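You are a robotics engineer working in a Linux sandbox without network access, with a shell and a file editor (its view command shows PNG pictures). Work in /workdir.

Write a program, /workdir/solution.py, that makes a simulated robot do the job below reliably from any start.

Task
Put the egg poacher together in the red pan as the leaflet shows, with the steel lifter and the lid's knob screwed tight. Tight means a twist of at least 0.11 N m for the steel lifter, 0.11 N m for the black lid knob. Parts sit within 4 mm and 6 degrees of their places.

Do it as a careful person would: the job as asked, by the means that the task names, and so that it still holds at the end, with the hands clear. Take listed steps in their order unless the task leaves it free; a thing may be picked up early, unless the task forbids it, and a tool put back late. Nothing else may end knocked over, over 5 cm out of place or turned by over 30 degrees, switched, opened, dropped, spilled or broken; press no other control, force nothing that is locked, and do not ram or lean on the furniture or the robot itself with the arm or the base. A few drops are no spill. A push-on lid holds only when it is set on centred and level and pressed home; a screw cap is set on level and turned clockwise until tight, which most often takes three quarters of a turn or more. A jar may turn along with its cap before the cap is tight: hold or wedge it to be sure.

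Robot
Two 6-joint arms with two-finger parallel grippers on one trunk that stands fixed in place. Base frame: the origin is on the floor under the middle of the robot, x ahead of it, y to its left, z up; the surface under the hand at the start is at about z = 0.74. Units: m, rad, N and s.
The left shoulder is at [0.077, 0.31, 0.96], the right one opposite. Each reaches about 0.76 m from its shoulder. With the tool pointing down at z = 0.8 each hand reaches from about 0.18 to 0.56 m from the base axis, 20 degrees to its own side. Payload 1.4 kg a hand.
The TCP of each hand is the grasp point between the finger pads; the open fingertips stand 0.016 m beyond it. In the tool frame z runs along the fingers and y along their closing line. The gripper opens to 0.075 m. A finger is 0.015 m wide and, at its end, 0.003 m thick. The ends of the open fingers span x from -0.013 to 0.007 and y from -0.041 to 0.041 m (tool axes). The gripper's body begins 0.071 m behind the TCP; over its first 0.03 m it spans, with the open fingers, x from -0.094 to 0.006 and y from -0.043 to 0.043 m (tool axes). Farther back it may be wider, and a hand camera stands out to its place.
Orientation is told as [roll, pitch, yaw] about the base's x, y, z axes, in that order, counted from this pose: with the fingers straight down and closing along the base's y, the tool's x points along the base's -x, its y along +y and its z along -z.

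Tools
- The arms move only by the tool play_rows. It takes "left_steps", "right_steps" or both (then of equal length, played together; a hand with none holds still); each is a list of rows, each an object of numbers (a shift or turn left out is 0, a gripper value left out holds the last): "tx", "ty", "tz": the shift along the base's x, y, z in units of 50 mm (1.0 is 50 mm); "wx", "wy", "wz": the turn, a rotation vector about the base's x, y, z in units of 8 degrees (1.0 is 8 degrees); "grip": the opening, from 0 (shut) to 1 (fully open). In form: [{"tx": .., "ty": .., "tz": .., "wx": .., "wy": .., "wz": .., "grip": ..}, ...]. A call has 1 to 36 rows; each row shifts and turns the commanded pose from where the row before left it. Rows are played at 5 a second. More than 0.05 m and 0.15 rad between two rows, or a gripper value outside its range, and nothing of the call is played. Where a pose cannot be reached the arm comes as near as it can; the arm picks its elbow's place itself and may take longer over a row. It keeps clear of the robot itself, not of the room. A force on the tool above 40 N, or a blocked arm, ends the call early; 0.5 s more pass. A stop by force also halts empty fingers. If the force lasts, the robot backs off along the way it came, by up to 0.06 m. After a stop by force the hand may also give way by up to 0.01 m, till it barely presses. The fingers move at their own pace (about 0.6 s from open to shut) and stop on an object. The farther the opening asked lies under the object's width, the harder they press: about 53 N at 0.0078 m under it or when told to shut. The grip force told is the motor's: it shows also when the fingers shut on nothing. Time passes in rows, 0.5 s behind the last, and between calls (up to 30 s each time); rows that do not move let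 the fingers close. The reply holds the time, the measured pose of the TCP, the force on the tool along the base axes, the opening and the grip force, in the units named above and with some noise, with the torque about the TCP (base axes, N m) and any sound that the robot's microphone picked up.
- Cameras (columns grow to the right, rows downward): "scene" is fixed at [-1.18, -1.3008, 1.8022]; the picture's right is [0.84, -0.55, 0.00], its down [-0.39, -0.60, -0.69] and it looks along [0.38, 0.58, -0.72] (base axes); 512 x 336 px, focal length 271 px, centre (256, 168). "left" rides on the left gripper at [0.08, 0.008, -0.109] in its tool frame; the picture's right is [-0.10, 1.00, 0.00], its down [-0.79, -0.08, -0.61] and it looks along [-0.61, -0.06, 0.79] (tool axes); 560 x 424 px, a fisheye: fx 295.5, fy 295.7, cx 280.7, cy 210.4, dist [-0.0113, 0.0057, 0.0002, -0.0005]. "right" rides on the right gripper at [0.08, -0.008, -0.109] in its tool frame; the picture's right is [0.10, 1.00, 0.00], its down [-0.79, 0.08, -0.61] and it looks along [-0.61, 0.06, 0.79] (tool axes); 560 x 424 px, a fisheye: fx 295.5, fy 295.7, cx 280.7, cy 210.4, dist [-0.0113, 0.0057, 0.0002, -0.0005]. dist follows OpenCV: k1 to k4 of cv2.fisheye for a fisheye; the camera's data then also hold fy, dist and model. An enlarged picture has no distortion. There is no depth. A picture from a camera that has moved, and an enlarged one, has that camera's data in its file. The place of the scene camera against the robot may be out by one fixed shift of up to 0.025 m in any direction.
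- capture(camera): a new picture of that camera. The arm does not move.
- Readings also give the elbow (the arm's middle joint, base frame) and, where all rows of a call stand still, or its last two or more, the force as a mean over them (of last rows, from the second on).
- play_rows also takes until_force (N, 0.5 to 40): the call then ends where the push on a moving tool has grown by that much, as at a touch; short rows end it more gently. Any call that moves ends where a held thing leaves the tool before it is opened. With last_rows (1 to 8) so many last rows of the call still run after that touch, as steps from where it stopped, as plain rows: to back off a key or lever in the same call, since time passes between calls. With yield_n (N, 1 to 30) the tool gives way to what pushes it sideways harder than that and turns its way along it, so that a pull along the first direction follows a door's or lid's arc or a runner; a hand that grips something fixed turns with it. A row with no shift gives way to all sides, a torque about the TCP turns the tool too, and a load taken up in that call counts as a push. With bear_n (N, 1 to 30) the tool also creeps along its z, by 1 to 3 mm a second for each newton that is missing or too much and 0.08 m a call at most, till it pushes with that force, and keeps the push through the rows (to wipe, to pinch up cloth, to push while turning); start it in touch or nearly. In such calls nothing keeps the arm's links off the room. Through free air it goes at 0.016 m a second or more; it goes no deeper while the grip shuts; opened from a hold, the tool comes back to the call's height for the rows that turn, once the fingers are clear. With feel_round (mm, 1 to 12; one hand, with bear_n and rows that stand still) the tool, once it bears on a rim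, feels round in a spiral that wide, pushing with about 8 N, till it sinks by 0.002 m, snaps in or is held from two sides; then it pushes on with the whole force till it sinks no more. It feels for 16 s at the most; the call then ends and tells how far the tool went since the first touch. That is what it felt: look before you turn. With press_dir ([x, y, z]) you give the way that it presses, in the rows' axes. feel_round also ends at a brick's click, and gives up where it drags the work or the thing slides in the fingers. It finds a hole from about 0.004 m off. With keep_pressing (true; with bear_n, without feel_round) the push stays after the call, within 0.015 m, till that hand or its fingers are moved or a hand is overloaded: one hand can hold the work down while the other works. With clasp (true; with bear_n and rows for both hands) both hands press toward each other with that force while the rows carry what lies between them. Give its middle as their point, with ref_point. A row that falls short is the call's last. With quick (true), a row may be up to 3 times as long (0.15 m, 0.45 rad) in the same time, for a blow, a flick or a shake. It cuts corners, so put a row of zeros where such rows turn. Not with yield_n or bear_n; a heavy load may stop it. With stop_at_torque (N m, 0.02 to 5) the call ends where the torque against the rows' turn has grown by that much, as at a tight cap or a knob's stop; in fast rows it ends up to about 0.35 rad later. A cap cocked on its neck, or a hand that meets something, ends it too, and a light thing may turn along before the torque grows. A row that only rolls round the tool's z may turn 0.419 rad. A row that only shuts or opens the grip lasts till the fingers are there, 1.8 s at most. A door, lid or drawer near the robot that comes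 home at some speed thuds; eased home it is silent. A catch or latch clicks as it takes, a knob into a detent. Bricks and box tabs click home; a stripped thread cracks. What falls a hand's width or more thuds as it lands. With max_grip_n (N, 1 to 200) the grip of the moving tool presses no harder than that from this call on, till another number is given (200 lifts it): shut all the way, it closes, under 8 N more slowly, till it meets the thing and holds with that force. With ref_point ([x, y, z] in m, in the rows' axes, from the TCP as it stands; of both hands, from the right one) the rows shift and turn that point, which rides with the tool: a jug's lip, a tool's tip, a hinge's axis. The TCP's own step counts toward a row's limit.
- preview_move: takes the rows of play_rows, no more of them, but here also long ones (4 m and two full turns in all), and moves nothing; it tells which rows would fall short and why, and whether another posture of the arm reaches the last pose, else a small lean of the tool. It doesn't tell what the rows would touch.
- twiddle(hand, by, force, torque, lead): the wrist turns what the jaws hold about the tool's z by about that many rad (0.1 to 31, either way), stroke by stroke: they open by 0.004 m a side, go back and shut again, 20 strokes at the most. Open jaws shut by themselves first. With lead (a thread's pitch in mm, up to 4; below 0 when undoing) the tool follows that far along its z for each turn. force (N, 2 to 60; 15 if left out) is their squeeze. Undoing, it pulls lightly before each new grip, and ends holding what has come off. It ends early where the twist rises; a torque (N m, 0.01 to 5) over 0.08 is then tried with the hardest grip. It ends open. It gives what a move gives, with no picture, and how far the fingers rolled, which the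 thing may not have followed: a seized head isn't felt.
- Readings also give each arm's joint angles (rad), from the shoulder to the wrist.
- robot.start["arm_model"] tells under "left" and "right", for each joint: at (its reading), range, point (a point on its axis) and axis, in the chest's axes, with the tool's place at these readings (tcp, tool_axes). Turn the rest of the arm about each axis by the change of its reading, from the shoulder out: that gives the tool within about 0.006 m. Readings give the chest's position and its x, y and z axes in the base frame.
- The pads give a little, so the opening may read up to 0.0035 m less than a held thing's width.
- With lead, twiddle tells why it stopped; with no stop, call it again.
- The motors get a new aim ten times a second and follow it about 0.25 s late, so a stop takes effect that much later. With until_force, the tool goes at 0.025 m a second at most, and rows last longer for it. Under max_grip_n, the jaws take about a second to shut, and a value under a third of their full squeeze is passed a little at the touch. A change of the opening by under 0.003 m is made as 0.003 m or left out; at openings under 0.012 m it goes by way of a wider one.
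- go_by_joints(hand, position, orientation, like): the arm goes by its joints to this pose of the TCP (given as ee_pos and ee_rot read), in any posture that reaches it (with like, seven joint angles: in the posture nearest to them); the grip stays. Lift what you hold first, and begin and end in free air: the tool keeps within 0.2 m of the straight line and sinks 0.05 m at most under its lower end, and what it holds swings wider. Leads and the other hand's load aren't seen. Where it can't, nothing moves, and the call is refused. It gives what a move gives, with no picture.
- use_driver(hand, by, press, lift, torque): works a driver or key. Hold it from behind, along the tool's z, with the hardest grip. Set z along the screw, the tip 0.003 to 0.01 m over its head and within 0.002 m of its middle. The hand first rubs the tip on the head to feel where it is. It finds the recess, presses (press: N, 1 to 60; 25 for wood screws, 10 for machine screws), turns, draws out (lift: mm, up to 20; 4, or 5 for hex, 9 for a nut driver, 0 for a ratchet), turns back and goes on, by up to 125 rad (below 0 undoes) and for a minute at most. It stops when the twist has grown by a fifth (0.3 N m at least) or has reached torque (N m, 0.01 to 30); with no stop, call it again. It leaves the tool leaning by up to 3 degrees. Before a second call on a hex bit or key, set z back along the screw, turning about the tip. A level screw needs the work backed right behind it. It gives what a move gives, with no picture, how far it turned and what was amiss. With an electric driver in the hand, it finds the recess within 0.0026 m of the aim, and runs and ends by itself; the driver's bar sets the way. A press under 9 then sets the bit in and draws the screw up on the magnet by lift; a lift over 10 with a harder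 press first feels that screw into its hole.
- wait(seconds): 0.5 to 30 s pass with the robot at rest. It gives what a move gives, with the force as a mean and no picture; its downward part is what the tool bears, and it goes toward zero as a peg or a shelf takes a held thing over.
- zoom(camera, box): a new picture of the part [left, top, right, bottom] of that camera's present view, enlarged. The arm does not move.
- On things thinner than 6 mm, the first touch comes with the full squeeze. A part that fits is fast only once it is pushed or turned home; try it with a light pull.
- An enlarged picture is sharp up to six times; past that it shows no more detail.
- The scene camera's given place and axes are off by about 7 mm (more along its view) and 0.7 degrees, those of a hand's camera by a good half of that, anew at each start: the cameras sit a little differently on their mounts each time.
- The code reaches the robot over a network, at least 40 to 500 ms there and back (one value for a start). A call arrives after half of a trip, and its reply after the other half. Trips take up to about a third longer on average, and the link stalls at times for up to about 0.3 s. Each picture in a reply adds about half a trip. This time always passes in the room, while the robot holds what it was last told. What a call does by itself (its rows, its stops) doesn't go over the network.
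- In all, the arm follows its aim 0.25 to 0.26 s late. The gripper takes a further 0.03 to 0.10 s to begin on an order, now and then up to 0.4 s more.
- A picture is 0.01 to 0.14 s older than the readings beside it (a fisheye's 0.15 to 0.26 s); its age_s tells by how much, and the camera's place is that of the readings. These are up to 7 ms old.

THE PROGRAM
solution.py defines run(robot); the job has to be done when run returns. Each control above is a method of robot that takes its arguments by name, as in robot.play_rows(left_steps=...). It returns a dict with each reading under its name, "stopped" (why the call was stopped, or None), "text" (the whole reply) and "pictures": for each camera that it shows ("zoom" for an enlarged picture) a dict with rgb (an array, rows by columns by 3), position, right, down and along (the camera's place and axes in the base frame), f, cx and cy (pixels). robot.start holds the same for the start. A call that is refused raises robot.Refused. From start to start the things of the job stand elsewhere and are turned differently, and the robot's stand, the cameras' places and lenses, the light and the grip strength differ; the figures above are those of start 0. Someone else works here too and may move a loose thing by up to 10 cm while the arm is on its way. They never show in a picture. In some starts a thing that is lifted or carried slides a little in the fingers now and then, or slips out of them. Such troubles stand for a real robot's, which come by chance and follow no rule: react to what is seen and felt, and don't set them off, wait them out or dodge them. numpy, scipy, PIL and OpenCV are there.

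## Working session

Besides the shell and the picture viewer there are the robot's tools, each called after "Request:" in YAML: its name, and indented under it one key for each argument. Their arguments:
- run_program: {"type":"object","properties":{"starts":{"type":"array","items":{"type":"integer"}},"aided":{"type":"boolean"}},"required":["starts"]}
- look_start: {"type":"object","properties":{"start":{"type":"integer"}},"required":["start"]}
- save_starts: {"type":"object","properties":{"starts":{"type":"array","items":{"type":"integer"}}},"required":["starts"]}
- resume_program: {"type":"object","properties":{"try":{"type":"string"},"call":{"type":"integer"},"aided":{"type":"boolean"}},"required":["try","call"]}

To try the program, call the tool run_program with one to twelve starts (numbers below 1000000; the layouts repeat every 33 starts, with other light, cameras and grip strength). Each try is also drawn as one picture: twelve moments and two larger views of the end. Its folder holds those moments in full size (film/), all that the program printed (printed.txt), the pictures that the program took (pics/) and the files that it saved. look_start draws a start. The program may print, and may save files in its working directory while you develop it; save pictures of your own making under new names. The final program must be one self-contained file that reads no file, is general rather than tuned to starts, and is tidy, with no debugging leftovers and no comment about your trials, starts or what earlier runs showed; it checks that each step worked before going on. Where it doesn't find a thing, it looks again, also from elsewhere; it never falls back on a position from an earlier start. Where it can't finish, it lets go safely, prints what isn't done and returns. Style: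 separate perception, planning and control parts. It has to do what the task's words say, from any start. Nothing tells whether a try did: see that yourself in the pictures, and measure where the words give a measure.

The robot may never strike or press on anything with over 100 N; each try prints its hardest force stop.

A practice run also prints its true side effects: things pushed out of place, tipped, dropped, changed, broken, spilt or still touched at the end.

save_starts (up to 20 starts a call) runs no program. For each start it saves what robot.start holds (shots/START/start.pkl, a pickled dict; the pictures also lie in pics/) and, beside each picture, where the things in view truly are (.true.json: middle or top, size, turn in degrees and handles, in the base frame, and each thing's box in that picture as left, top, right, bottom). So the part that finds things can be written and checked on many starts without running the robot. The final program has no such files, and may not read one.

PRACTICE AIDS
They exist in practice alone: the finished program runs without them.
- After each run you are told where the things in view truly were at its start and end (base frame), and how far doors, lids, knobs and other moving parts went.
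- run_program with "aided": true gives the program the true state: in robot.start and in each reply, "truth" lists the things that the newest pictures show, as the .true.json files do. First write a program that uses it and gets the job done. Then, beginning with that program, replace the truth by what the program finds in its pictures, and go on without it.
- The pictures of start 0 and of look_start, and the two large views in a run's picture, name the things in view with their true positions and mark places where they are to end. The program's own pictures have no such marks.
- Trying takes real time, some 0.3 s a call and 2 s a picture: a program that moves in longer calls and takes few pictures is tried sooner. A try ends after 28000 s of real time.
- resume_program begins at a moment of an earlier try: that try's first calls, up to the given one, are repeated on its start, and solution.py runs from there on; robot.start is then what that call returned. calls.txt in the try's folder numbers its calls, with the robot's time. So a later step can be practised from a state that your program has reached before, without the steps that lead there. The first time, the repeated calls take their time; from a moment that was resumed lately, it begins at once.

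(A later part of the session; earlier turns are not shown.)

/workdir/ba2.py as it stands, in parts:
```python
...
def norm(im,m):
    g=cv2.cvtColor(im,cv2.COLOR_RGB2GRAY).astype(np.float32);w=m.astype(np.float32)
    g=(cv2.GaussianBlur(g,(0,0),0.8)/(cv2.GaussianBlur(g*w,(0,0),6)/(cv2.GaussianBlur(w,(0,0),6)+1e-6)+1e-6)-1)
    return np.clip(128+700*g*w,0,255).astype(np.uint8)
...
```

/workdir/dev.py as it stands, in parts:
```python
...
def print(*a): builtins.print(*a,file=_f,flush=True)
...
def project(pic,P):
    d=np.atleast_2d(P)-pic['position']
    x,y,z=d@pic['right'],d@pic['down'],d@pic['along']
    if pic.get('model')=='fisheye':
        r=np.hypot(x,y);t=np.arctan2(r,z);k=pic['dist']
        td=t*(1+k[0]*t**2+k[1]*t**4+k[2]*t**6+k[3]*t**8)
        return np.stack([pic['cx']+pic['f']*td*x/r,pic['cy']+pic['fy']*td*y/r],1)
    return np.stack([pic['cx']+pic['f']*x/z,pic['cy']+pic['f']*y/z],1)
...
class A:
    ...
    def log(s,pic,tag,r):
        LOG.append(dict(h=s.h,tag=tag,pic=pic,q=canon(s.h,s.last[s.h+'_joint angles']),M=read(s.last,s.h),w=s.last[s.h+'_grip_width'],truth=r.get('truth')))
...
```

```bash
mkdir -p /workdir/src; cd /workdir; cat > src/a_geometry.py <<'E'
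"""Assembles the egg poacher: plate, lifter, four cups, lid and knob, in the leaflet's order.

The file has four parts: geometry (arms and parts), perception, planning and control,
followed by the job that ties them together. Lengths are in metres and angles in radians,
unless a name or a comment says otherwise. A pose is a 4 x 4 matrix in the base frame.
"""
import itertools
from dataclasses import dataclass, replace

import cv2
import numpy as np
from scipy import ndimage, sparse
from scipy.spatial.transform import Rotation

# ======================================================================================
# Geometry
# ======================================================================================

MM = 1e-3
DEG = np.pi / 180
UP = np.array([0.0, 0.0, 1.0])
SIDES = ("left", "right")
TABLE_Z = 0.74


def rot_x(a):
    c, s = np.cos(a), np.sin(a)
    return np.array([[1, 0, 0], [0, c, -s], [0, s, c]])


def rot_y(a):
    c, s = np.cos(a), np.sin(a)
    return np.array([[c, 0, s], [0, 1, 0], [-s, 0, c]])


def rot_z(a):
    c, s = np.cos(a), np.sin(a)
    return np.array([[c, -s, 0], [s, c, 0], [0, 0, 1]])


def rot_exp(vector):
    return cv2.Rodrigues(np.asarray(vector, float))[0]


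def rot_log(matrix):
    return Rotation.from_matrix(matrix).as_rotvec()


def frame(rotation=np.eye(3), position=(0, 0, 0)):
    pose = np.eye(4)
    pose[:3, :3], pose[:3, 3] = rotation, position
    return pose


def inverse(pose):
    return frame(pose[:3, :3].T, -pose[:3, :3].T @ pose[:3, 3])


def transform(pose, points):
    return np.asarray(points) @ pose[:3, :3].T + pose[:3, 3]


def shifted(pose, shift):
    return frame(pose[:3, :3], pose[:3, 3] + shift)


def nudged(pose, step):
    """The pose shifted by step[:3] and turned about its own origin by step[3:]."""
    return frame(rot_exp(step[3:]) @ pose[:3, :3], pose[:3, 3] + step[:3])


def difference(pose, reference):
    """The step that takes the reference to the pose."""
    return np.r_[pose[:3, 3] - reference[:3, 3], rot_log(pose[:3, :3] @ reference[:3, :3].T)]


def turned(pose, angle, centre, axis=UP):
    """The pose turned about an axis through the centre."""
    rotation = rot_exp(angle * axis)
    return frame(rotation, centre - rotation @ centre) @ pose


def unit(vectors):
    return vectors / (np.linalg.norm(vectors, axis=-1, keepdims=True) + 1e-12)


def wrap(angle, period=2 * np.pi):
    return (angle + period / 2) % period - period / 2


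def heading(vector):
    return np.arctan2(vector[1], vector[0])


def tilt(pose):
    return np.arccos(np.clip(pose[2, 2], -1, 1))


def apart(a, b):
    """The level distance between two poses."""
    return np.linalg.norm(a[:2, 3] - b[:2, 3])


# ---- The arms ------------------------------------------------------------------------

TOOL_DOWN = np.diag([-1.0, 1.0, -1.0])
ARM_BASE = {"left": np.array([0.06, 0.3, 0.96]), "right": np.array([0.06, -0.3, 0.96])}
SHOULDER, UPPER_ARM, FOREARM, WRIST = 0.02, 0.264, np.array([-0.06, 0, 0.245]), 0.074
TCP_FROM_WRIST = np.array([0.044, 0, 0.1664])
JOINT_LOW = np.array([-2.583, -1.535, 0.45, -1.535, -1.535, -2.059])
JOINT_HIGH = np.array([2.583, 2.059, 3.054, 1.535, 1.535, 2.059])
FULL_OPENING = 0.075


def tool_pose(position, yaw=0.0, pitch=0.0):
    """The hand pointing down, leant by pitch so that the fingers point toward the yaw."""
    return frame(rot_z(yaw) @ rot_y(-pitch) @ TOOL_DOWN, position)


def link_poses(side, q):
    steps = (frame(rot_z(q[0]), ARM_BASE[side]), frame(rot_y(q[1]), (SHOULDER, 0, 0)),
             frame(rot_y(q[2]), (0, 0, UPPER_ARM)), frame(rot_y(q[3]), FOREARM),
             frame(rot_x(q[4]), (0, 0, WRIST)), frame(rot_z(q[5])), frame(position=TCP_FROM_WRIST))
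    return list(itertools.accumulate(steps, np.matmul))


def forward(side, q):
    return link_poses(side, q)[-1]


def joints_for(side, pose):
    """The elbow-up joint angles of a tool pose, or None where the arm is too short."""
    rotation = pose[:3, :3]
    wrist = pose[:3, 3] - rotation @ TCP_FROM_WRIST - ARM_BASE[side]
    swing = heading(wrist)
    local = rot_z(-swing) @ rotation
    lean = -np.arcsin(np.clip(local[1, 2], -1, 1))
    pitch = np.arctan2(local[0, 2], local[2, 2]) % (2 * np.pi)
    roll = heading((rot_x(-lean) @ rot_y(-pitch) @ local)[:, 0])
    out = np.hypot(wrist[0], wrist[1]) - SHOULDER - WRIST * np.sin(pitch)
    rise = wrist[2] - WRIST * np.cos(pitch)
    length = np.hypot(FOREARM[0], FOREARM[2])
    cosine = (out ** 2 + rise ** 2 - UPPER_ARM ** 2 - length ** 2) / (2 * UPPER_ARM * length)
    if abs(cosine) > 1:
        return None
    bend = np.arccos(cosine)
    shoulder = np.arctan2(out, rise) - np.arctan2(length * np.sin(bend), UPPER_ARM + length * cosine)
    elbow = bend + np.arctan2(-FOREARM[0], FOREARM[2])
    return np.array([swing, shoulder, elbow, pitch - shoulder - elbow, lean, roll])


class ArmModel:
    """Relates one arm's readings to where its hand and its camera truly are."""

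    SAG = 0.014  # how far the wrist droops under the hand held level

    def __init__(self, side, mount, errors=np.zeros(12)):
        self.side, self.given_mount, self.errors = side, mount, errors
        self.mount = nudged(mount, errors[6:])

    def _bias(self, q):
        return self.errors[:6] + [0, 0, 0, self.SAG * np.sin(q[1:4].sum()), 0, 0]

    def tool(self, q):
        """The true tool pose at the read joint angles q."""
        return forward(self.side, q + self._bias(q))

    def joints(self, pose, margin=0.02):
        """The read joint angles that put the tool at a true pose, or None if out of reach."""
        q = joints_for(self.side, pose)
        if q is None:
            return None
        q = q - self._bias(q)
        return q if np.all(q > JOINT_LOW + margin) and np.all(q < JOINT_HIGH - margin) else None
E
cat > src/c_view.py <<'E'


# ======================================================================================
# Perception
# ======================================================================================

def sample(image, uv):
    """Bilinear samples of an image at an array of pixel positions."""
    flat = np.asarray(uv, np.float32).reshape(-1, 2)
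    padded = np.zeros((-(-len(flat) // 1024) * 1024, 2), np.float32)
    padded[:len(flat)] = flat
    values = cv2.remap(image, padded.reshape(-1, 1024, 2), None, cv2.INTER_LINEAR)
    return values.reshape(len(padded), -1)[:len(flat)].reshape(np.shape(uv)[:-1] + image.shape[2:])


def blur(image, sigma):
    return cv2.GaussianBlur(image, (0, 0), sigma)


def given_pose(picture):
    u, _, v = np.linalg.svd(np.array([picture["right"], picture["down"], picture["along"]]).T)
    return frame(u @ v, picture["position"])


class View:
    """A hand camera's picture, with the true pose of the camera and what the hand hides."""

    def __init__(self, picture, model, opening):
        self.picture, self.side, self.opening = picture, model.side, opening
        self.rgb = picture["rgb"].astype(np.float32)
        self.f = picture["f"]
        self.focal = np.array([picture["f"], picture.get("fy", picture["f"])])
        self.centre = np.array([picture["cx"], picture["cy"]])
        self.lens = picture["dist"] if picture.get("model") == "fisheye" else None
        read_tool = given_pose(picture) @ inverse(model.given_mount)
        self.q = joints_for(self.side, read_tool)
        self.place(model)

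    def place(self, model, pose=None):
        self.pose = model.tool(self.q) @ model.mount if pose is None else pose
        self.tool = self.pose @ inverse(model.mount)
        self.eye = self.pose[:3, 3]
        self.free = self._free_mask()

    def _bend(self, angle):
        return 1 + np.polyval(np.r_[self.lens[::-1], 0], angle ** 2)

    def project(self, points, pose=None):
        pose = self.pose if pose is None else pose
        local = (points - pose[:3, 3]) @ pose[:3, :3]
        if self.lens is None:
            scale = 1 / np.maximum(local[..., 2], 1e-4)
        else:
            radius = np.hypot(local[..., 0], local[..., 1]) + 1e-12
            angle = np.arctan2(radius, local[..., 2])
            scale = angle * self._bend(angle) / radius
        return self.centre + self.focal * local[..., :2] * scale[..., None]

    def local_rays(self, uv):
        xy = (uv - self.centre) / self.focal
        if self.lens is None:
            return unit(np.concatenate([xy, np.ones_like(xy[..., :1])], -1))
        bent = angle = np.linalg.norm(xy, axis=-1, keepdims=True)
        for _ in range(4):
            angle = bent / self._bend(angle)
        return np.concatenate([unit(xy) * np.sin(angle), np.cos(angle)], -1)

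    def on_level(self, uv, z):
        """Where the rays through these pixels meet the level z."""
        rays = self.local_rays(np.asarray(uv, float)) @ self.pose[:3, :3].T
        return self.eye + rays * (z - self.eye[2]) / np.minimum(rays[..., 2:], -1e-3)

    def edge_pixels(self, points, tangents, pose=None):
        """Where an outline's points fall in the picture, and its normals there."""
        uv = self.project(points, pose)
        along = unit(self.project(points + 1e-4 * tangents, pose) - uv)
        return uv, along[..., ::-1] * [-1, 1]

    def hide(self, mask, points):
        """Clears the picture of a convex body in a mask."""
        hull = cv2.convexHull(np.int32(np.clip(self.project(points), -3000, 3000)))
        cv2.fillConvexPoly(mask, hull, 0)

    def _free_mask(self):
        mask = np.ones(self.rgb.shape[:2], np.uint8)
        for hull in hand_hulls(self.opening):
            self.hide(mask, transform(self.tool, hull))
        if self.lens is not None:
            rows, columns = np.indices(mask.shape)
            mask[np.hypot(columns - self.centre[0], rows - self.centre[1]) > 1.04 * self.f] = 0
        size = 2 * int(max(2, self.f / 250)) + 1
        return cv2.erode(mask, np.ones((size, size)), borderValue=0).astype(np.float32)

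    def sees(self, points):
        return sample(self.free, self.project(points)) > 0.99


def level_grid(z, step, x_range=(0.12, 0.86), y_range=(-0.66, 0.8)):
    """The points of a map of the table, with x along its rows and y along its columns."""
    x, y = np.meshgrid(np.arange(*x_range, step), np.arange(*y_range, step), indexing="ij")
    return np.stack([x, y, np.full_like(x, z)], -1)


def top_view(view, grid, farthest=0.6):
    """The picture laid onto a level grid, and where it is valid."""
    uv = view.project(grid)
    near = np.linalg.norm(grid - view.eye, axis=-1) < farthest
    return sample(view.rgb, uv), (sample(view.free, uv) > 0.99) & near


def strongest_edges(profile, offsets):
    """The offset and height of the peak in each row of edge strengths."""
    best = np.clip(profile.argmax(1), 1, len(offsets) - 2)
    before, peak, after = (profile[np.arange(len(best)), best + k] for k in (-1, 0, 1))
    fraction = 0.5 * (after - before) / np.maximum(2 * peak - before - after, 1e-9)
    return offsets[best] + np.clip(fraction, -1, 1) * (offsets[1] - offsets[0]), peak


def jacobian(function, x, step=1e-5):
    value = function(x)
    return np.stack([(function(x + step * e) - value) / step for e in np.eye(len(x))], -1)


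# ---- Calibration: the readings are some degrees off, anew at each start ---------------

def finger_edges(views, model):
    """Finds the open fingers' outline in the mean of one camera's pictures.

    Returns the outline's points in the tool frame, their pixels and the normals there.
    """
    half = 500 * views[0].opening
    lines = (((-8.7, 0, 14), (-35.05, 0, -25)), ((7.7, 5.3, -6), (7.7, 1.73, 14)),
             ((7.7, 17.8, -40), (7.7, 6.16, -12)))
    points, tangents = [], []
    for sign, (a, b) in itertools.product((1, -1), lines):
        a, b = ((np.array(p) + [0, half, 0]) * [1, sign, 1] * MM for p in (a, b))
        points += list(np.linspace(a, b, 14)[1:-1])
        tangents += [unit(b - a) * sign] * 12
    points, tangents, view = np.array(points), np.array(tangents), views[0]
    grey = np.mean([v.rgb for v in views], axis=(0, 3))
    soft = blur(np.log(grey + 10), 1.5)
    _, normals = view.edge_pixels(points, tangents, model.mount)
    shifts = np.array(list(itertools.product(np.arange(-16, 16.1) * MM, repeat=3)))
    uv = view.project(points - shifts[:, None], model.mount)
    contrast = sample(soft, uv + 2 * normals) - sample(soft, uv - 2 * normals)
    uv = uv[np.clip(contrast, -0.3, 0.3).mean(1).argmax()]
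    offsets = np.arange(-4, 4.1, 0.5)
    line = uv[:, None] + offsets[:, None] * normals[:, None]
    sharp = blur(grey, 0.8)
    rise = sample(sharp, line + normals[:, None]) - sample(sharp, line - normals[:, None])
    return points, uv + strongest_edges(rise, offsets)[0][:, None] * normals, normals


def grain_features(view):
    """SIFT features of the table's wood grain: their places, descriptors and rays."""
    step = 1.25 * MM
    x, y = view.eye[:2]
    grid = level_grid(TABLE_Z, step, (0.14, 0.9), (y - 0.45, y + 0.45))
    image, valid = top_view(view, grid, 0.55)
    red, green, blue = np.moveaxis(blur(image, 1.5) + 1, -1, 0)
    valid &= (red > 1.08 * green) & (red < 1.6 * green) & (green > 1.1 * blue) & (green < 1.8 * blue)
    mask = cv2.erode(valid.astype(np.uint8), np.ones((7, 7)))
    grey, weight = image.mean(-1), mask.astype(np.float32)
    grain = blur(grey, 0.7) * (blur(weight, 8) + 1e-6) / (blur(grey * weight, 8) + 1e-3) - 1
    grain = np.clip(128 + 700 * grain * weight, 0, 255).astype(np.uint8)
    sift = cv2.SIFT_create(1500, contrastThreshold=0.01)
    found = {k.pt: k for k in sift.detect(grain, cv2.erode(mask, np.ones((5, 5))))}
    keys, descriptors = sift.compute(grain, [cv2.KeyPoint(*k.pt, k.size, 0) for k in found.values()])
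    places = grid[0, 0] + np.array([(k.pt[1], k.pt[0], 0) for k in keys]).reshape(-1, 3) * step
    return places[:, :2], descriptors, view.local_rays(view.project(places))


def grain_matches(views):
    """Spots of the table seen in two pictures: the pictures' numbers and the two rays."""
    features, numbers, rays = [grain_features(v) for v in views], [], []
    for i, j in itertools.combinations(range(len(views)), 2):
        (xy_i, sift_i, rays_i), (xy_j, sift_j, rays_j) = features[i], features[j]
        if min(len(xy_i), len(xy_j)) < 20:
            continue
        pairs = np.array([(a.queryIdx, a.trainIdx) for a, b in cv2.BFMatcher().knnMatch(sift_i, sift_j, 2)
                          if a.distance < 0.8 * b.distance], int).reshape(-1, 2)
        pairs = pairs[np.linalg.norm(xy_i[pairs[:, 0]] - xy_j[pairs[:, 1]], axis=1) < 0.12]
        if len(pairs) < 12:
            continue
        _, agree = cv2.findHomography(xy_i[pairs[:, 0]], xy_j[pairs[:, 1]], cv2.RANSAC, 1.5 * MM)
        pairs = pairs[agree[:, 0] > 0]
        if len(pairs) >= 12:
            for a, b in pairs[::1 + len(pairs) // 80]:
                numbers.append((i, j))
                rays.append((rays_i[a], rays_j[b]))
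    return np.array(numbers, int).reshape(-1, 2), np.array(rays).reshape(-1, 2, 3)


def calibrate(views, models):
    """Fits each arm's joint offsets and camera mount, and each picture's pose.

    The wood grain has to agree between all pictures, and the fingers have to lie where the
    camera sees them. Returns the new arm models and the median misfit on the table.
    """
    numbers, rays = grain_matches(views)
    fingers = {s: finger_edges([v for v in views if v.side == s], models[s]) for s in SIDES}
    prior = np.array([2, 0.5, 0.7, 2, 2, 2] + [0] * 6) * DEG + np.repeat([0, 0, 5 * MM, 0.4 * DEG], 3)
    play = np.repeat([0.6 * MM, 0.15 * DEG], 3)
    poses = np.array([v.pose for v in views])
    errors, count = np.zeros((2, 12)), len(views)

    def spots(step):
        moved = np.array([nudged(p, step) for p in poses])[numbers]
        world = np.einsum("nkij,nkj->nki", moved[..., :3, :3], rays)
        return moved[..., :2, 3] + world[..., :2] * (TABLE_Z - moved[..., 2:3, 3]) / world[..., 2:]

    def arm_misfit(side, error):
        model = ArmModel(side, models[side].given_mount, error)
        own = [(v, p) for v, p in zip(views, poses) if v.side == side]
        points, uv, normals = fingers[side]
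        outline = ((own[0][0].project(points, model.mount) - uv) * normals).sum(1)
        return np.r_[np.concatenate([difference(p, model.tool(v.q) @ model.mount) / play for v, p in own]),
                     np.arcsinh(outline / 0.3), error / prior]

    for tolerance in np.geomspace(40 * MM, 0.8 * MM, 14).tolist() + [0.8 * MM] * 4:
        gaps = -np.diff(spots(np.zeros(6)), axis=1)[:, 0]
        weight = 1 / (1.5 * MM) / np.sqrt(1 + (gaps ** 2).sum(1) / tolerance ** 2)
        slopes = jacobian(spots, np.zeros(6)) * np.array([1, -1])[:, None, None] * weight[:, None, None, None]
        rows = np.broadcast_to(2 * np.arange(len(gaps))[:, None, None, None] + np.arange(2)[:, None], slopes.shape)
        columns = np.broadcast_to(6 * numbers[:, :, None, None] + np.arange(6), slopes.shape)
        table = sparse.csr_matrix((slopes.ravel(), (rows.ravel(), columns.ravel())), (gaps.size, 6 * count + 24))
        normal, pull = (table.T @ table).toarray(), table.T @ (gaps * weight[:, None]).ravel()
        for k, side in enumerate(SIDES):
            misfit = arm_misfit(side, errors[k])
            block = np.zeros((len(misfit), 6 * count + 24))
            block[:, 6 * count + 12 * k:][:, :12] = jacobian(lambda e: arm_misfit(side, e), errors[k])
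            for row, i in enumerate(i for i, v in enumerate(views) if v.side == side):
                block[6 * row:6 * row + 6, 6 * i:6 * i + 6] = np.diag(1 / play)
            normal, pull = normal + block.T @ block, pull + block.T @ misfit
        step = -np.linalg.solve(normal, pull)
        poses = np.array([nudged(p, s) for p, s in zip(poses, step[:6 * count].reshape(-1, 6))])
        errors = errors + step[6 * count:].reshape(2, 12)
    fitted = {s: ArmModel(s, models[s].given_mount, e) for s, e in zip(SIDES, errors)}
    for view, pose in zip(views, poses):
        view.place(fitted[view.side], pose)
    return fitted, np.median(np.linalg.norm(gaps, axis=1)) if len(gaps) > 200 else np.inf
E
cat > src/b_parts.py <<'E'


# ---- The hand ------------------------------------------------------------------------

# A finger's sections along the tool's z, in mm: z, its two edges in x, and its thickness.
FINGER = np.array([(16, 7.7, -7.3, 1.8), (-9, 7.7, -24, 6), (-40, 7.7, -46, 18),
                   (-55, 7.7, -92, 25), (-71, 7.7, -94, 25)])


def box_corners(xs, ys, zs):
    return np.array(list(itertools.product(xs, ys, zs)), float)


def hand_hulls(opening):
    """Convex bodies that cover what the hand's own camera sees of it, in the tool frame."""
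    hulls = [box_corners((-94, -40, 9), (-45, 0, 45), (-64, -100)) * MM,
             box_corners((-72, -40, -12), (-32, 0, 32), (-90, -170)) * MM]
    for sign, k in itertools.product((1, -1), range(len(FINGER) - 1)):
        corners = [box_corners((near, far), (0, thick), (z,)) for z, near, far, thick in FINGER[k:k + 2]]
        hulls.append((np.vstack(corners) * MM + [0, opening / 2, 0]) * [1, sign, 1])
    return hulls
E
cat > lib.py <<'E'
import glob,pickle,time,sys
exec(compile(''.join(open(f).read() for f in sorted(glob.glob('/workdir/src/*.py'))),'src','exec'))
np.set_printoptions(precision=2,suppress=True,linewidth=170)
def read(r,h): return frame(Rotation.from_euler('xyz',r[h+'_ee_rot']).as_matrix()@TOOL_DOWN,r[h+'_ee_pos'])
MOUNT={h:frame(rot_z(s*np.radians(5.6))@Rotation.from_matrix(np.array([[0,1,0],[-0.7907,0,-0.6122],[-0.6122,0,0.7907]]).T).as_matrix(),(0.0801,s*0.0078,-0.1093)) for h,s in (('left',1),('right',-1))}
E
cat > t3.py <<'E'
from lib import *
for s in range(3):
  L=pickle.load(open(f'runs/006_start{s}/log.pkl','rb'))
  for sub in (range(21),[0,2,3,4,6,10,14,15,17]):
    models={h:ArmModel(h,MOUNT[h]) for h in SIDES}
    V=[View(e['pic'],models[e['h']],e['w']) for i,e in enumerate(L) if i%21 in sub]
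    t=time.time();m,fit=calibrate(V,models);print(s,len(V),'time',time.time()-t,'fit',fit*1000)
    if len(V)>20: ref=V;pickle.dump({h:m[h].errors for h in m},open(f'cal{s}.pkl','wb'))
    for h in SIDES:
        e=m[h].errors;d=np.array([difference(v.tool,m[h].tool(v.q)) for v in ref if v.side==h])
        print('  ',e[:6]/DEG,e[6:9]/MM,e[9:]/DEG,'mean',d.mean(0)/np.repeat([MM,DEG],3),'std',d.std(0)/np.repeat([MM,DEG],3))
o=[v.rgb*(0.4+0.6*v.free[...,None]) for v in (V[1],V[12])]
cv2.imwrite('v/a.png',np.hstack(o)[...,::-1])
E
python3 t3.py
```

```text
0 42 time 17.215919971466064 fit 0.702943408167527
   [-1.26 -0.11 -0.04 -0.26 -1.15  0.63] [-5.63  5.89  3.76] [-0.16 -0.32  0.61] mean [ 0.17 -0.03  0.03 -0.02 -0.1   0.03] std [0.58 0.84 0.54 0.26 0.11 0.11]
   [-0.65  0.06  0.34  1.61  1.38  2.87] [ 0.79  0.69 -3.71] [-0.16 -0.2   1.  ] mean [ 0.21 -0.07  0.01  0.   -0.04 -0.08] std [0.99 0.9  0.35 0.13 0.11 0.14]
0 18 time 5.5774030685424805 fit 0.760724376830719
   [-0.87 -0.23  0.56 -0.63 -1.13  2.15] [-4.21 -0.21  2.63] [-0.06 -0.37 -0.52] mean [ 0.76 -3.28  1.86 -0.21 -0.21  1.1 ] std [1.03 0.88 0.62 0.38 0.25 0.12]
   [-1.06 -0.24  1.1   1.1   1.06  2.63] [ 1.59  4.6  -4.2 ] [-0.01 -0.33  0.65] mean [ 1.21  1.76  1.52 -0.27 -0.05  0.07] std [1.21 0.93 0.53 0.17 0.16 0.16]
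1 42 time 15.524895906448364 fit 0.6306362200883555
   [ 2.39 -0.22  1.01  2.6   2.64 -1.61] [-2.39  0.75  8.22] [-0.01  0.39  0.46] mean [ 0.18  0.17 -0.01  0.02 -0.12  0.  ] std [0.59 0.94 0.87 0.31 0.13 0.09]
   [ 1.59 -0.41 -0.14  0.02  1.12  1.82] [-4.46  2.91  6.32] [ 0.08 -0.36  0.11] mean [ 0.15 -0.15  0.11 -0.01 -0.09  0.01] std [0.88 1.09 0.63 0.23 0.13 0.1 ]
1 18 time 5.40865159034729 fit 0.6803901635747361
   [ 2.43 -0.2   0.96  2.86  2.58 -1.83] [-2.63  1.2   8.19] [0.08 0.51 0.62] mean [ 0.86 -0.22 -0.23 -0.05 -0.32 -0.26] std [0.67 0.79 0.9  0.24 0.15 0.1 ]
   [ 1.71 -0.63 -0.65  0.7   1.3   1.95] [-1.84  2.66  9.75] [-0.01 -0.39  0.07] mean [ 0.5  -0.35 -3.38  0.13 -0.01  0.03] std [1.   1.03 0.83 0.25 0.16 0.11]
2 42 time 17.12266755104065 fit 0.683792899226053
   [ 1.34  0.12  0.35  1.81 -1.21  0.64] [-0.64 -1.41  0.73] [ 0.06 -0.08  0.86] mean [ 0.27 -0.19 -0.01  0.01 -0.12 -0.07] std [1.05 1.02 0.59 0.34 0.11 0.12]
   [ 2.81 -0.01 -0.04 -2.21  1.76 -1.58] [ 7.88  0.69 -8.55] [ 0.24 -0.22  0.76] mean [ 0.2   0.12 -0.14 -0.   -0.05 -0.01] std [0.71 1.21 0.56 0.17 0.12 0.13]
2 18 time 5.458482503890991 fit 0.7421604298206812
   [ 1.14  0.37 -0.09  2.39 -1.45  0.36] [ 0.45  1.81 -0.63] [ 0.22 -0.01  0.64] mean [ 0.79  0.34 -0.47 -0.26 -0.45 -0.16] std [1.04 0.94 0.69 0.24 0.2  0.14]
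   [ 2.92 -0.33  0.98 -2.97  1.74 -1.25] [  4.18  -0.5  -13.41] [0.2  0.22 0.2 ] mean [ 1.83 -0.43  2.33 -0.08 -0.01  0.19] std [1.06 1.21 0.77 0.19 0.16 0.13][ WARN:0@67.556] global loadsave.cpp:1063 imwrite_ Unsupported depth image for selected encoder is fallbacked to CV_8U.
```

View /workdir/v/a.png

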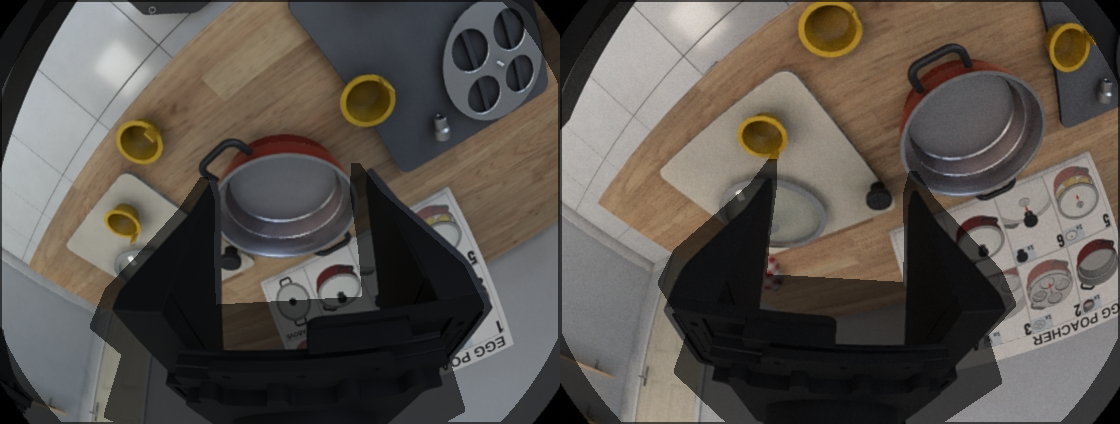

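```bash
cd /workdir; python3 - <<'E'
s=open('src/c_view.py').read()
s=s.replace("np.arcsinh(outline / 0.3), error / prior]","error / prior, outline / 0.3]")
s=s.replace("""            normal, pull = normal + block.T @ block, pull + block.T @ misfit
""","""            trust, edge = np.ones(len(misfit)), slice(-len(fingers[side][0]), None)
            trust[edge] /= 1 + (misfit[edge] * 0.5 * MM / tolerance) ** 2
            normal, pull = normal + block.T * trust @ block, pull + block.T * trust @ misfit
""")
open('src/c_view.py','w').write(s)
E
sed -i "s/np.hstack(o)\[...,::-1\]/np.uint8(np.hstack(o))[...,::-1]/" t3.py; python3 t3.py
```

```text
0 42 time 18.18654465675354 fit 0.7015473538471282
   [-1.27 -0.11 -0.03 -0.3  -1.15  0.92] [-5.66  5.34  3.57] [-0.16 -0.28  0.29] mean [ 0.17 -0.05  0.05 -0.02 -0.1   0.03] std [0.56 0.84 0.53 0.26 0.11 0.11]
   [-0.46 -0.03  0.05  1.96  1.38  3.77] [ 0.17 -2.75 -1.92] [-0.12 -0.14  0.35] mean [ 0.11  0.04  0.02  0.   -0.05  0.  ] std [0.44 0.71 0.39 0.14 0.09 0.13]
0 18 time 6.134861469268799 fit 0.7092852495510931
   [-1.33 -0.19  0.08 -0.24 -1.24  0.91] [-5.78  5.15  3.4 ] [-0.18 -0.16  0.22] mean [ 0.86 -0.05  0.04 -0.12 -0.17  0.07] std [0.55 0.73 0.6  0.23 0.1  0.11]
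   [-0.34 -0.11  0.18  1.96  1.48  3.86] [-0.05 -3.06 -1.86] [-0.18 -0.05  0.24] mean [ 0.73 -0.34  0.07  0.1  -0.08 -0.02] std [0.51 0.68 0.46 0.13 0.1  0.13]
1 42 time 18.945971965789795 fit 0.6297104139910453
   [ 2.37 -0.23  1.06  2.56  2.65 -1.55] [-2.38  0.57  8.22] [-0.03  0.4   0.38] mean [ 0.18  0.15 -0.01  0.02 -0.12  0.  ] std [0.59 0.96 0.88 0.31 0.13 0.09]
   [ 1.61 -0.47  0.49 -0.53  1.12  1.8 ] [-5.75  2.97  4.23] [ 0.07 -0.37  0.16] mean [ 0.13 -0.14  0.03 -0.01 -0.09  0.01] std [0.6  0.84 0.56 0.23 0.12 0.1 ]
1 18 time 5.557239770889282 fit 0.6653836738579393
   [ 2.43 -0.28  1.12  2.76  2.66 -1.74] [-2.61  0.95  8.18] [0.04 0.51 0.52] mean [ 1.1  -0.22 -0.16  0.   -0.31 -0.24] std [0.67 0.78 0.94 0.25 0.14 0.09]
   [ 1.71 -0.6   0.56 -0.42  1.26  1.88] [-5.95  2.66  4.28] [-0.01 -0.27  0.06] mean [ 0.86 -0.23 -0.41  0.12 -0.11  0.01] std [0.57 0.68 0.69 0.21 0.15 0.11]
2 42 time 18.02580165863037 fit 0.6795576050147015
   [ 1.46  0.09  0.17  1.97 -1.23  1.86] [-0.99 -5.4   1.81] [ 0.14 -0.04 -0.13] mean [ 0.2  -0.07 -0.01  0.01 -0.13  0.02] std [0.58 0.99 0.63 0.33 0.09 0.11]
   [ 2.77  0.   -0.77 -1.51  1.78 -1.04] [ 9.1  -0.37 -5.42] [ 0.23 -0.22  0.21] mean [ 0.14  0.1  -0.03 -0.   -0.06 -0.02] std [0.67 0.93 0.53 0.15 0.11 0.12]
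2 18 time 5.914324998855591 fit 0.7106968743775981
   [ 1.63 -0.08  0.4   2.12 -1.27  1.73] [-1.13 -5.01  1.83] [0.2  0.02 0.01] mean [ 1.49 -1.3  -0.14 -0.04 -0.3  -0.28] std [0.59 0.76 0.73 0.27 0.12 0.11]
   [ 2.99 -0.26 -0.62 -1.55  1.84 -0.89] [ 8.49 -0.93 -5.03] [ 0.17 -0.03 -0.01] mean [ 0.78 -1.03 -0.98 -0.01  0.1  -0.08] std [0.96 0.98 0.78 0.19 0.12 0.13]
```

```bash
cd /workdir; cat > t4.py <<'E'
from lib import *
import os
from scipy.optimize import least_squares
if not os.path.exists('ref.pkl'):
    out=[]
    for s in range(3):
        L=pickle.load(open(f'runs/006_start{s}/log.pkl','rb'))
        models={h:ArmModel(h,MOUNT[h]) for h in SIDES}
        V=[View(e['pic'],models[e['h']],e['w']) for e in L];m,fit=calibrate(V,models)
        for h in SIDES: out.append((h,m[h].errors,[(v.q,v.tool) for v in V if v.side==h]))
    pickle.dump(out,open('ref.pkl','wb'))
out=pickle.load(open('ref.pkl','rb'))
def tau(h,q):
    F=link_poses(h,q)
    com=[(F[1]@[0,0,.13,1],1.2),(F[2]@[-.04,0,.13,1],1.0),(F[3]@[0,0,.05,1],.45),(F[4]@[0,0,0,1],.4),(F[5]@[0,0,.07,1],.8)]
    return [sum(np.cross(c[:3]-F[j][:3,3],[0,0,-9.81*m]) for c,m in com[max(0,j-1):]) for j in range(6)],F
AX=[2,1,1,1,0,2]
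for mode in ('','sag','base','basecommon','flexx','sag base','sag flexx','sag flexx dir','sag base dir'):
    def res(x,raw=False):
        o=[]
        for k,(h,e,D) in enumerate(out):
            y=x[20+9*k:29+9*k];prev=D[0][0]
            for q,M in D:
                t,F=TT[k][tuple(q)];g=np.array([t[j]@F[j][:3,AX[j]] for j in range(6)])
                b=ARM_BASE[h];w=np.r_[y[6:8]+x[6:8]+x[8:10]*t[0][:2],0]
                N=frame(rot_exp(w),b+[0,0,y[8]])@frame(position=-b)@forward(h,q+y[:6]+x[:6]*g+[0,0,0,0.014*np.sin(q[1:4].sum()),0,0]+x[10:16]*np.clip((q-prev)/.01,-1,1));prev=q
                o.append(difference(N,M)/np.repeat([MM,DEG],3))
        o=np.array(o)
        if raw: return o
        on=lambda k,v:v if k in mode.split() else 1e-7
        s=np.r_[[on('sag',.01)]*6,[on('basecommon',.03)]*2,[on('flexx',.01)]*2,[on('dir',.01)]*6,[1e-7]*4,np.tile([.05]*6+[on('base',.02)]*2+[on('base',.003)],6)]
        return np.r_[(o/[.6,.6,.6,.15,.15,.15]).ravel(),x/s]
    TT=[{tuple(q):tau(h,q) for q,M in D} for h,e,D in out]
    x=least_squares(res,np.zeros(74),x_scale=.01,max_nfev=6).x
    print(mode.ljust(14),res(x,True).std(0),'sag',x[:6]/DEG,'bc',x[6:8]/DEG,'flex',x[8:10]/DEG,'dir',x[10:16]/DEG)
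    if 'base' in mode.split(): print(x[20:].reshape(6,9)[:,6:].T/np.array([DEG,DEG,MM])[:,None])
E
time python3 t4.py
```

```text
               [0.57 0.9  0.6  0.24 0.11 0.11] sag [0. 0. 0. 0. 0. 0.] bc [ 0. -0.] flex [ 0. -0.] dir [-0.  0. -0.  0. -0.  0.]
sag            [0.52 0.86 0.52 0.24 0.1  0.11] sag [ 0.    0.03  0.02  0.13  0.25 -0.  ] bc [ 0. -0.] flex [ 0. -0.] dir [-0.  0. -0.  0. -0.  0.]
base           [0.54 0.84 0.48 0.1  0.11 0.11] sag [ 0.  0.  0.  0.  0. -0.] bc [ 0. -0.] flex [0. 0.] dir [-0.  0. -0. -0. -0.  0.]
[[-0.06  0.03  0.19 -0.03  0.1   0.05]
 [-0.78 -0.37 -0.97 -0.69 -1.02 -0.39]
 [ 0.33  0.12 -1.93 -1.22 -1.95  0.8 ]]
basecommon     [0.57 0.86 0.5  0.13 0.12 0.11] sag [ 0.  0.  0.  0.  0. -0.] bc [ 0.06 -0.71] flex [0. 0.] dir [-0.  0. -0.  0. -0.  0.]
flexx          [0.57 0.84 0.49 0.12 0.1  0.11] sag [ 0. -0.  0.  0.  0. -0.] bc [ 0. -0.] flex [0.09 0.02] dir [-0. -0.  0. -0. -0.  0.]
sag base       [0.48 0.79 0.34 0.07 0.09 0.11] sag [ 0.    0.03 -0.02  0.17  0.77 -0.  ] bc [ 0. -0.] flex [ 0. -0.] dir [-0. -0. -0.  0. -0.  0.]
[[-0.06  0.02  0.2  -0.03  0.11  0.04]
 [-0.83 -0.42 -1.03 -0.74 -1.07 -0.44]
 [ 0.26 -0.02 -2.06 -1.27 -2.1   0.78]]
sag flexx      [0.51 0.79 0.48 0.11 0.1  0.11] sag [ 0.    0.19 -0.03  0.19  0.7   0.  ] bc [ 0. -0.] flex [-0.09 -0.16] dir [-0. -0. -0.  0. -0.  0.]
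sag flexx dir  [0.47 0.63 0.46 0.11 0.1  0.07] sag [ 0.    0.19 -0.03  0.24  0.37 -0.  ] bc [ 0. -0.] flex [-0.09 -0.16] dir [-0.08 -0.01 -0.01  0.03 -0.08 -0.02]
sag base dir   [0.44 0.63 0.33 0.07 0.08 0.07] sag [ 0.    0.03 -0.01  0.2   0.4   0.  ] bc [ 0. -0.] flex [ 0. -0.] dir [-0.09  0.    0.    0.02 -0.09 -0.01]
[[-0.04  0.01  0.21 -0.05  0.12  0.03]
 [-0.8  -0.39 -0.98 -0.7  -1.03 -0.41]
 [ 0.46  0.17 -1.87 -1.09 -1.9   0.99]]
real	2m11.059s
user	2m39.252s
sys	0m5.161s
```

```bash
cd /workdir; python3 - <<'E'
s=open('src/a_geometry.py').read()
a=s.index('class ArmModel:')
s=s[:a]+'''class ArmModel:
    """Relates one arm's readings to where its hand and its camera truly are.

    The errors are six joint offsets, a step of the camera on its mount, and the rise, roll
    and pitch of the arm's base.
    """

    USUAL = np.array([0, 0.7, 0, 0, 0, 0, 0, 0, 0, 0, 0, 0, 0, 0, -0.7]) * DEG
    SPREAD = np.r_[np.array([2, 0.6, 0.7, 2, 2, 2]) * DEG, [5 * MM] * 3, [0.4 * DEG] * 3,
                   1 * MM, 0.15 * DEG, 0.3 * DEG]
    SAG = 0.018  # how far the wrist droops under the hand held level

    def __init__(self, side, mount, errors=USUAL):
        self.side, self.given_mount, self.errors = side, mount, errors
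        self.mount = nudged(mount, errors[6:12])
        base = frame(position=ARM_BASE[side])
        self.base = nudged(base, np.r_[0, 0, errors[12:], 0]) @ inverse(base)

    def _bias(self, q):
        return self.errors[:6] + [0, 0, 0, self.SAG * np.sin(q[1:4].sum()), 0, 0]

    def tool(self, q):
        """The true tool pose at the read joint angles q."""
        return self.base @ forward(self.side, q + self._bias(q))

    def joints(self, pose, margin=0.02):
        """The read joint angles that put the tool at a true pose, or None if out of reach."""
        q = joints_for(self.side, inverse(self.base) @ pose)
        if q is None:
            return None
        q = q - self._bias(q - self.errors[:6])
        return q if np.all(q > JOINT_LOW + margin) and np.all(q < JOINT_HIGH - margin) else None
'''
open('src/a_geometry.py','w').write(s)
s=open('src/c_view.py').read()
s=s.replace("    prior = np.array([2, 0.5, 0.7, 2, 2, 2] + [0] * 6) * DEG + np.repeat([0, 0, 5 * MM, 0.4 * DEG], 3)\n","")
s=s.replace("[0.6 * MM, 0.15 * DEG]","[0.6 * MM, 0.1 * DEG]")
s=s.replace("errors, count = np.zeros((2, 12)), len(views)","errors, count = np.array([models[s].errors for s in SIDES]), len(views)\n    size = 6 * count + errors.size")
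s=s.replace("6 * count + 24","size").replace("error / prior,","(error - model.USUAL) / model.SPREAD,").replace("block[:, 6 * count + 12 * k:][:, :12]","block[:, 6 * count + 15 * k:][:, :15]").replace("reshape(2, 12)","reshape(2, -1)")
open('src/c_view.py','w').write(s)
E
sed -i "s/e\[9:\]\/DEG/e[9:]\/np.array([DEG,DEG,DEG,MM,DEG,DEG])/" t3.py; python3 t3.py
cat > t5.py <<'E'
from lib import *
T=[(.36,.5,.98,20,10),(.36,.3,.98,0,10),(.36,.1,.98,-30,10),(.36,.1,.98,-100,10),(.36,.1,.98,40,10),
               (.45,.05,.92,-30,15),(.52,.1,.92,-25,25),(.45,.2,.9,-100,0),(.45,.2,.9,70,0),(.45,.2,.9,0,0),(.35,.2,.9,0,30),(.35,.2,.9,0,-20),(.35,.2,.92,-80,-20),(.35,.2,.92,-80,25),(.35,.2,.92,70,25),(.35,.2,.92,70,-20),
               (.5,.42,.9,15,15),(.55,.42,.92,15,30),(.42,.45,.88,-60,5),(.3,.3,.88,0,0),(.36,.3,.98,0,10)]
for s in range(3):
  L=pickle.load(open(f'runs/006_start{s}/log.pkl','rb'))
  for h,sg,E in (('left',1,L[:21]),('right',-1,L[21:])):
    qc=np.array([joints_for(h,tool_pose((x,sg*y,z),sg*a*DEG,p*DEG)) for x,y,z,a,p in T])
    qm=np.array([joints_for(h,given_pose(e['pic'])@inverse(MOUNT[h])) for e in E])
    d=np.diff(qc,axis=0);e=(qm-qc)[1:]/DEG;sgn=np.sign(d)*(abs(d)>0.02)
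    f=(e*sgn).sum(0)/abs(sgn).sum(0);print(s,h,'lag',f,'mean',e.mean(0),'res',(e-f*sgn).std(0))
E
python3 t5.py
```

```text
0 42 time 18.13402795791626 fit 0.7065365696406819
   [-1.23  0.97  0.04 -0.53 -1.03  1.05] [-5.7   5.17  3.62] [-0.2  -0.25  0.23  0.11 -0.15 -1.11] mean [ 0.02 -0.02  0.01 -0.01 -0.01  0.01] std [0.5  0.66 0.44 0.07 0.08 0.1 ]
   [-0.55  0.51  0.08  1.85  1.33  3.75] [ 0.18 -2.7  -1.89] [-0.11 -0.15  0.36  0.18  0.07 -0.53] mean [ 0.02  0.02  0.    0.   -0.   -0.  ] std [0.4  0.67 0.36 0.08 0.07 0.11]
0 18 time 6.2636919021606445 fit 0.7102367762680148
   [-1.3   1.   -0.04 -0.54 -1.02  1.08] [-5.76  4.91  3.46] [-0.24 -0.17  0.14  0.13 -0.1  -1.04] mean [-0.26  0.43  0.25 -0.05 -0.02  0.11] std [0.57 0.69 0.36 0.08 0.08 0.1 ]
   [-0.52  0.49  0.01  1.89  1.36  3.78] [ 0.05 -2.95 -1.81] [-0.16 -0.11  0.28  0.07  0.01 -0.45] mean [-0.1  -0.04  0.22  0.08 -0.03  0.01] std [0.4  0.68 0.37 0.08 0.08 0.11]
1 42 time 16.215821504592896 fit 0.6311100726978937
   [ 2.36  1.07  0.74  2.72  2.91 -1.49] [-2.37  0.47  8.23] [-0.05  0.39  0.34 -1.65  0.16 -1.37] mean [ 0.01  0.14 -0.03 -0.   -0.01 -0.  ] std [0.46 0.67 0.42 0.09 0.06 0.08]
   [ 1.51  0.36  0.43 -0.54  0.93  1.73] [-5.73  3.17  4.28] [ 0.11 -0.38  0.22 -0.92  0.02 -0.93] mean [ 0.   -0.15  0.   -0.   -0.01  0.01] std [0.55 0.7  0.46 0.1  0.09 0.09]
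1 18 time 5.359682321548462 fit 0.6404573159062926
   [ 2.19  1.24  0.69  2.6   2.79 -1.73] [-2.56  0.67  8.19] [-0.02  0.49  0.42 -0.9   0.14 -1.37] mean [-0.44  1.03  0.12 -0.09 -0.01 -0.06] std [0.46 0.77 0.34 0.08 0.1  0.08]
   [ 1.48  0.17  0.43 -0.52  1.    1.83] [-5.87  2.96  4.32] [ 0.05 -0.32  0.17 -0.9  -0.09 -0.81] mean [-0.02  0.28 -0.3   0.13  0.04  0.15] std [0.61 0.71 0.56 0.11 0.1  0.09]
2 42 time 17.988697290420532 fit 0.673031032483071
   [ 1.57  1.26  0.02  2.03 -0.95  1.98] [-1.07 -5.63  1.78] [ 0.1   0.01 -0.21 -1.33  0.12 -1.35] mean [ 0.01 -0.1  -0.03 -0.   -0.01  0.01] std [0.5  0.73 0.31 0.08 0.07 0.1 ]
   [ 2.73  0.77 -0.68 -1.82  1.68 -1.07] [ 9.01 -0.35 -5.4 ] [ 0.24 -0.18  0.22  0.58  0.08 -0.74] mean [ 0.05  0.13 -0.03  0.   -0.01 -0.01] std [0.61 0.9  0.41 0.08 0.08 0.1 ]
2 18 time 5.85823655128479 fit 0.6827541072810474
   [ 1.62  1.23  0.08  1.9  -0.97  1.94] [-1.16 -5.54  1.83] [ 0.1   0.05 -0.18 -0.55  0.15 -1.23] mean [-0.19 -0.39  0.07 -0.03 -0.05 -0.09] std [0.5  0.76 0.27 0.09 0.07 0.1 ]
   [ 2.81  0.68 -0.7  -1.91  1.68 -0.96] [ 8.47 -0.71 -5.03] [ 0.21 -0.02  0.06  0.57  0.02 -0.7 ] mean [-0.28 -0.54 -0.38 -0.01  0.14  0.02] std [0.78 0.95 0.51 0.1  0.09 0.11]
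0 left lag [-0.12 -0.22 -0.12 -0.12 -0.14 -0.17] mean [-0.11  0.04 -0.    0.05  0.05 -0.1 ] res [0.09 0.17 0.2  0.18 0.12 0.12]
0 right lag [-0.15 -0.34 -0.23 -0.24 -0.22 -0.2 ] mean [-0.06 -0.12  0.2  -0.02 -0.02 -0.07] res [0.13 0.17 0.24 0.19 0.12 0.19]
1 left lag [-0.07 -0.14 -0.03 -0.2  -0.16 -0.1 ] mean [-0.03  0.22 -0.34  0.2  -0.06 -0.02] res [0.21 0.18 0.34 0.27 0.15 0.25]
1 right lag [-0.1  -0.37 -0.18  0.03 -0.19 -0.15] mean [-0.09 -0.1   0.24 -0.17 -0.16 -0.09] res [0.16 0.29 0.51 0.34 0.12 0.21]
2 left lag [-0.06 -0.35 -0.22 -0.14 -0.22 -0.14] mean [-0.04 -0.17  0.37 -0.08 -0.01 -0.07] res [0.16 0.3  0.42 0.26 0.1  0.19]
2 right lag [-0.1  -0.29 -0.04 -0.18 -0.12 -0.23] mean [-0.05  0.11  0.27 -0.42 -0.18 -0.15] res [0.19 0.23 0.34 0.3  0.15 0.18]
```

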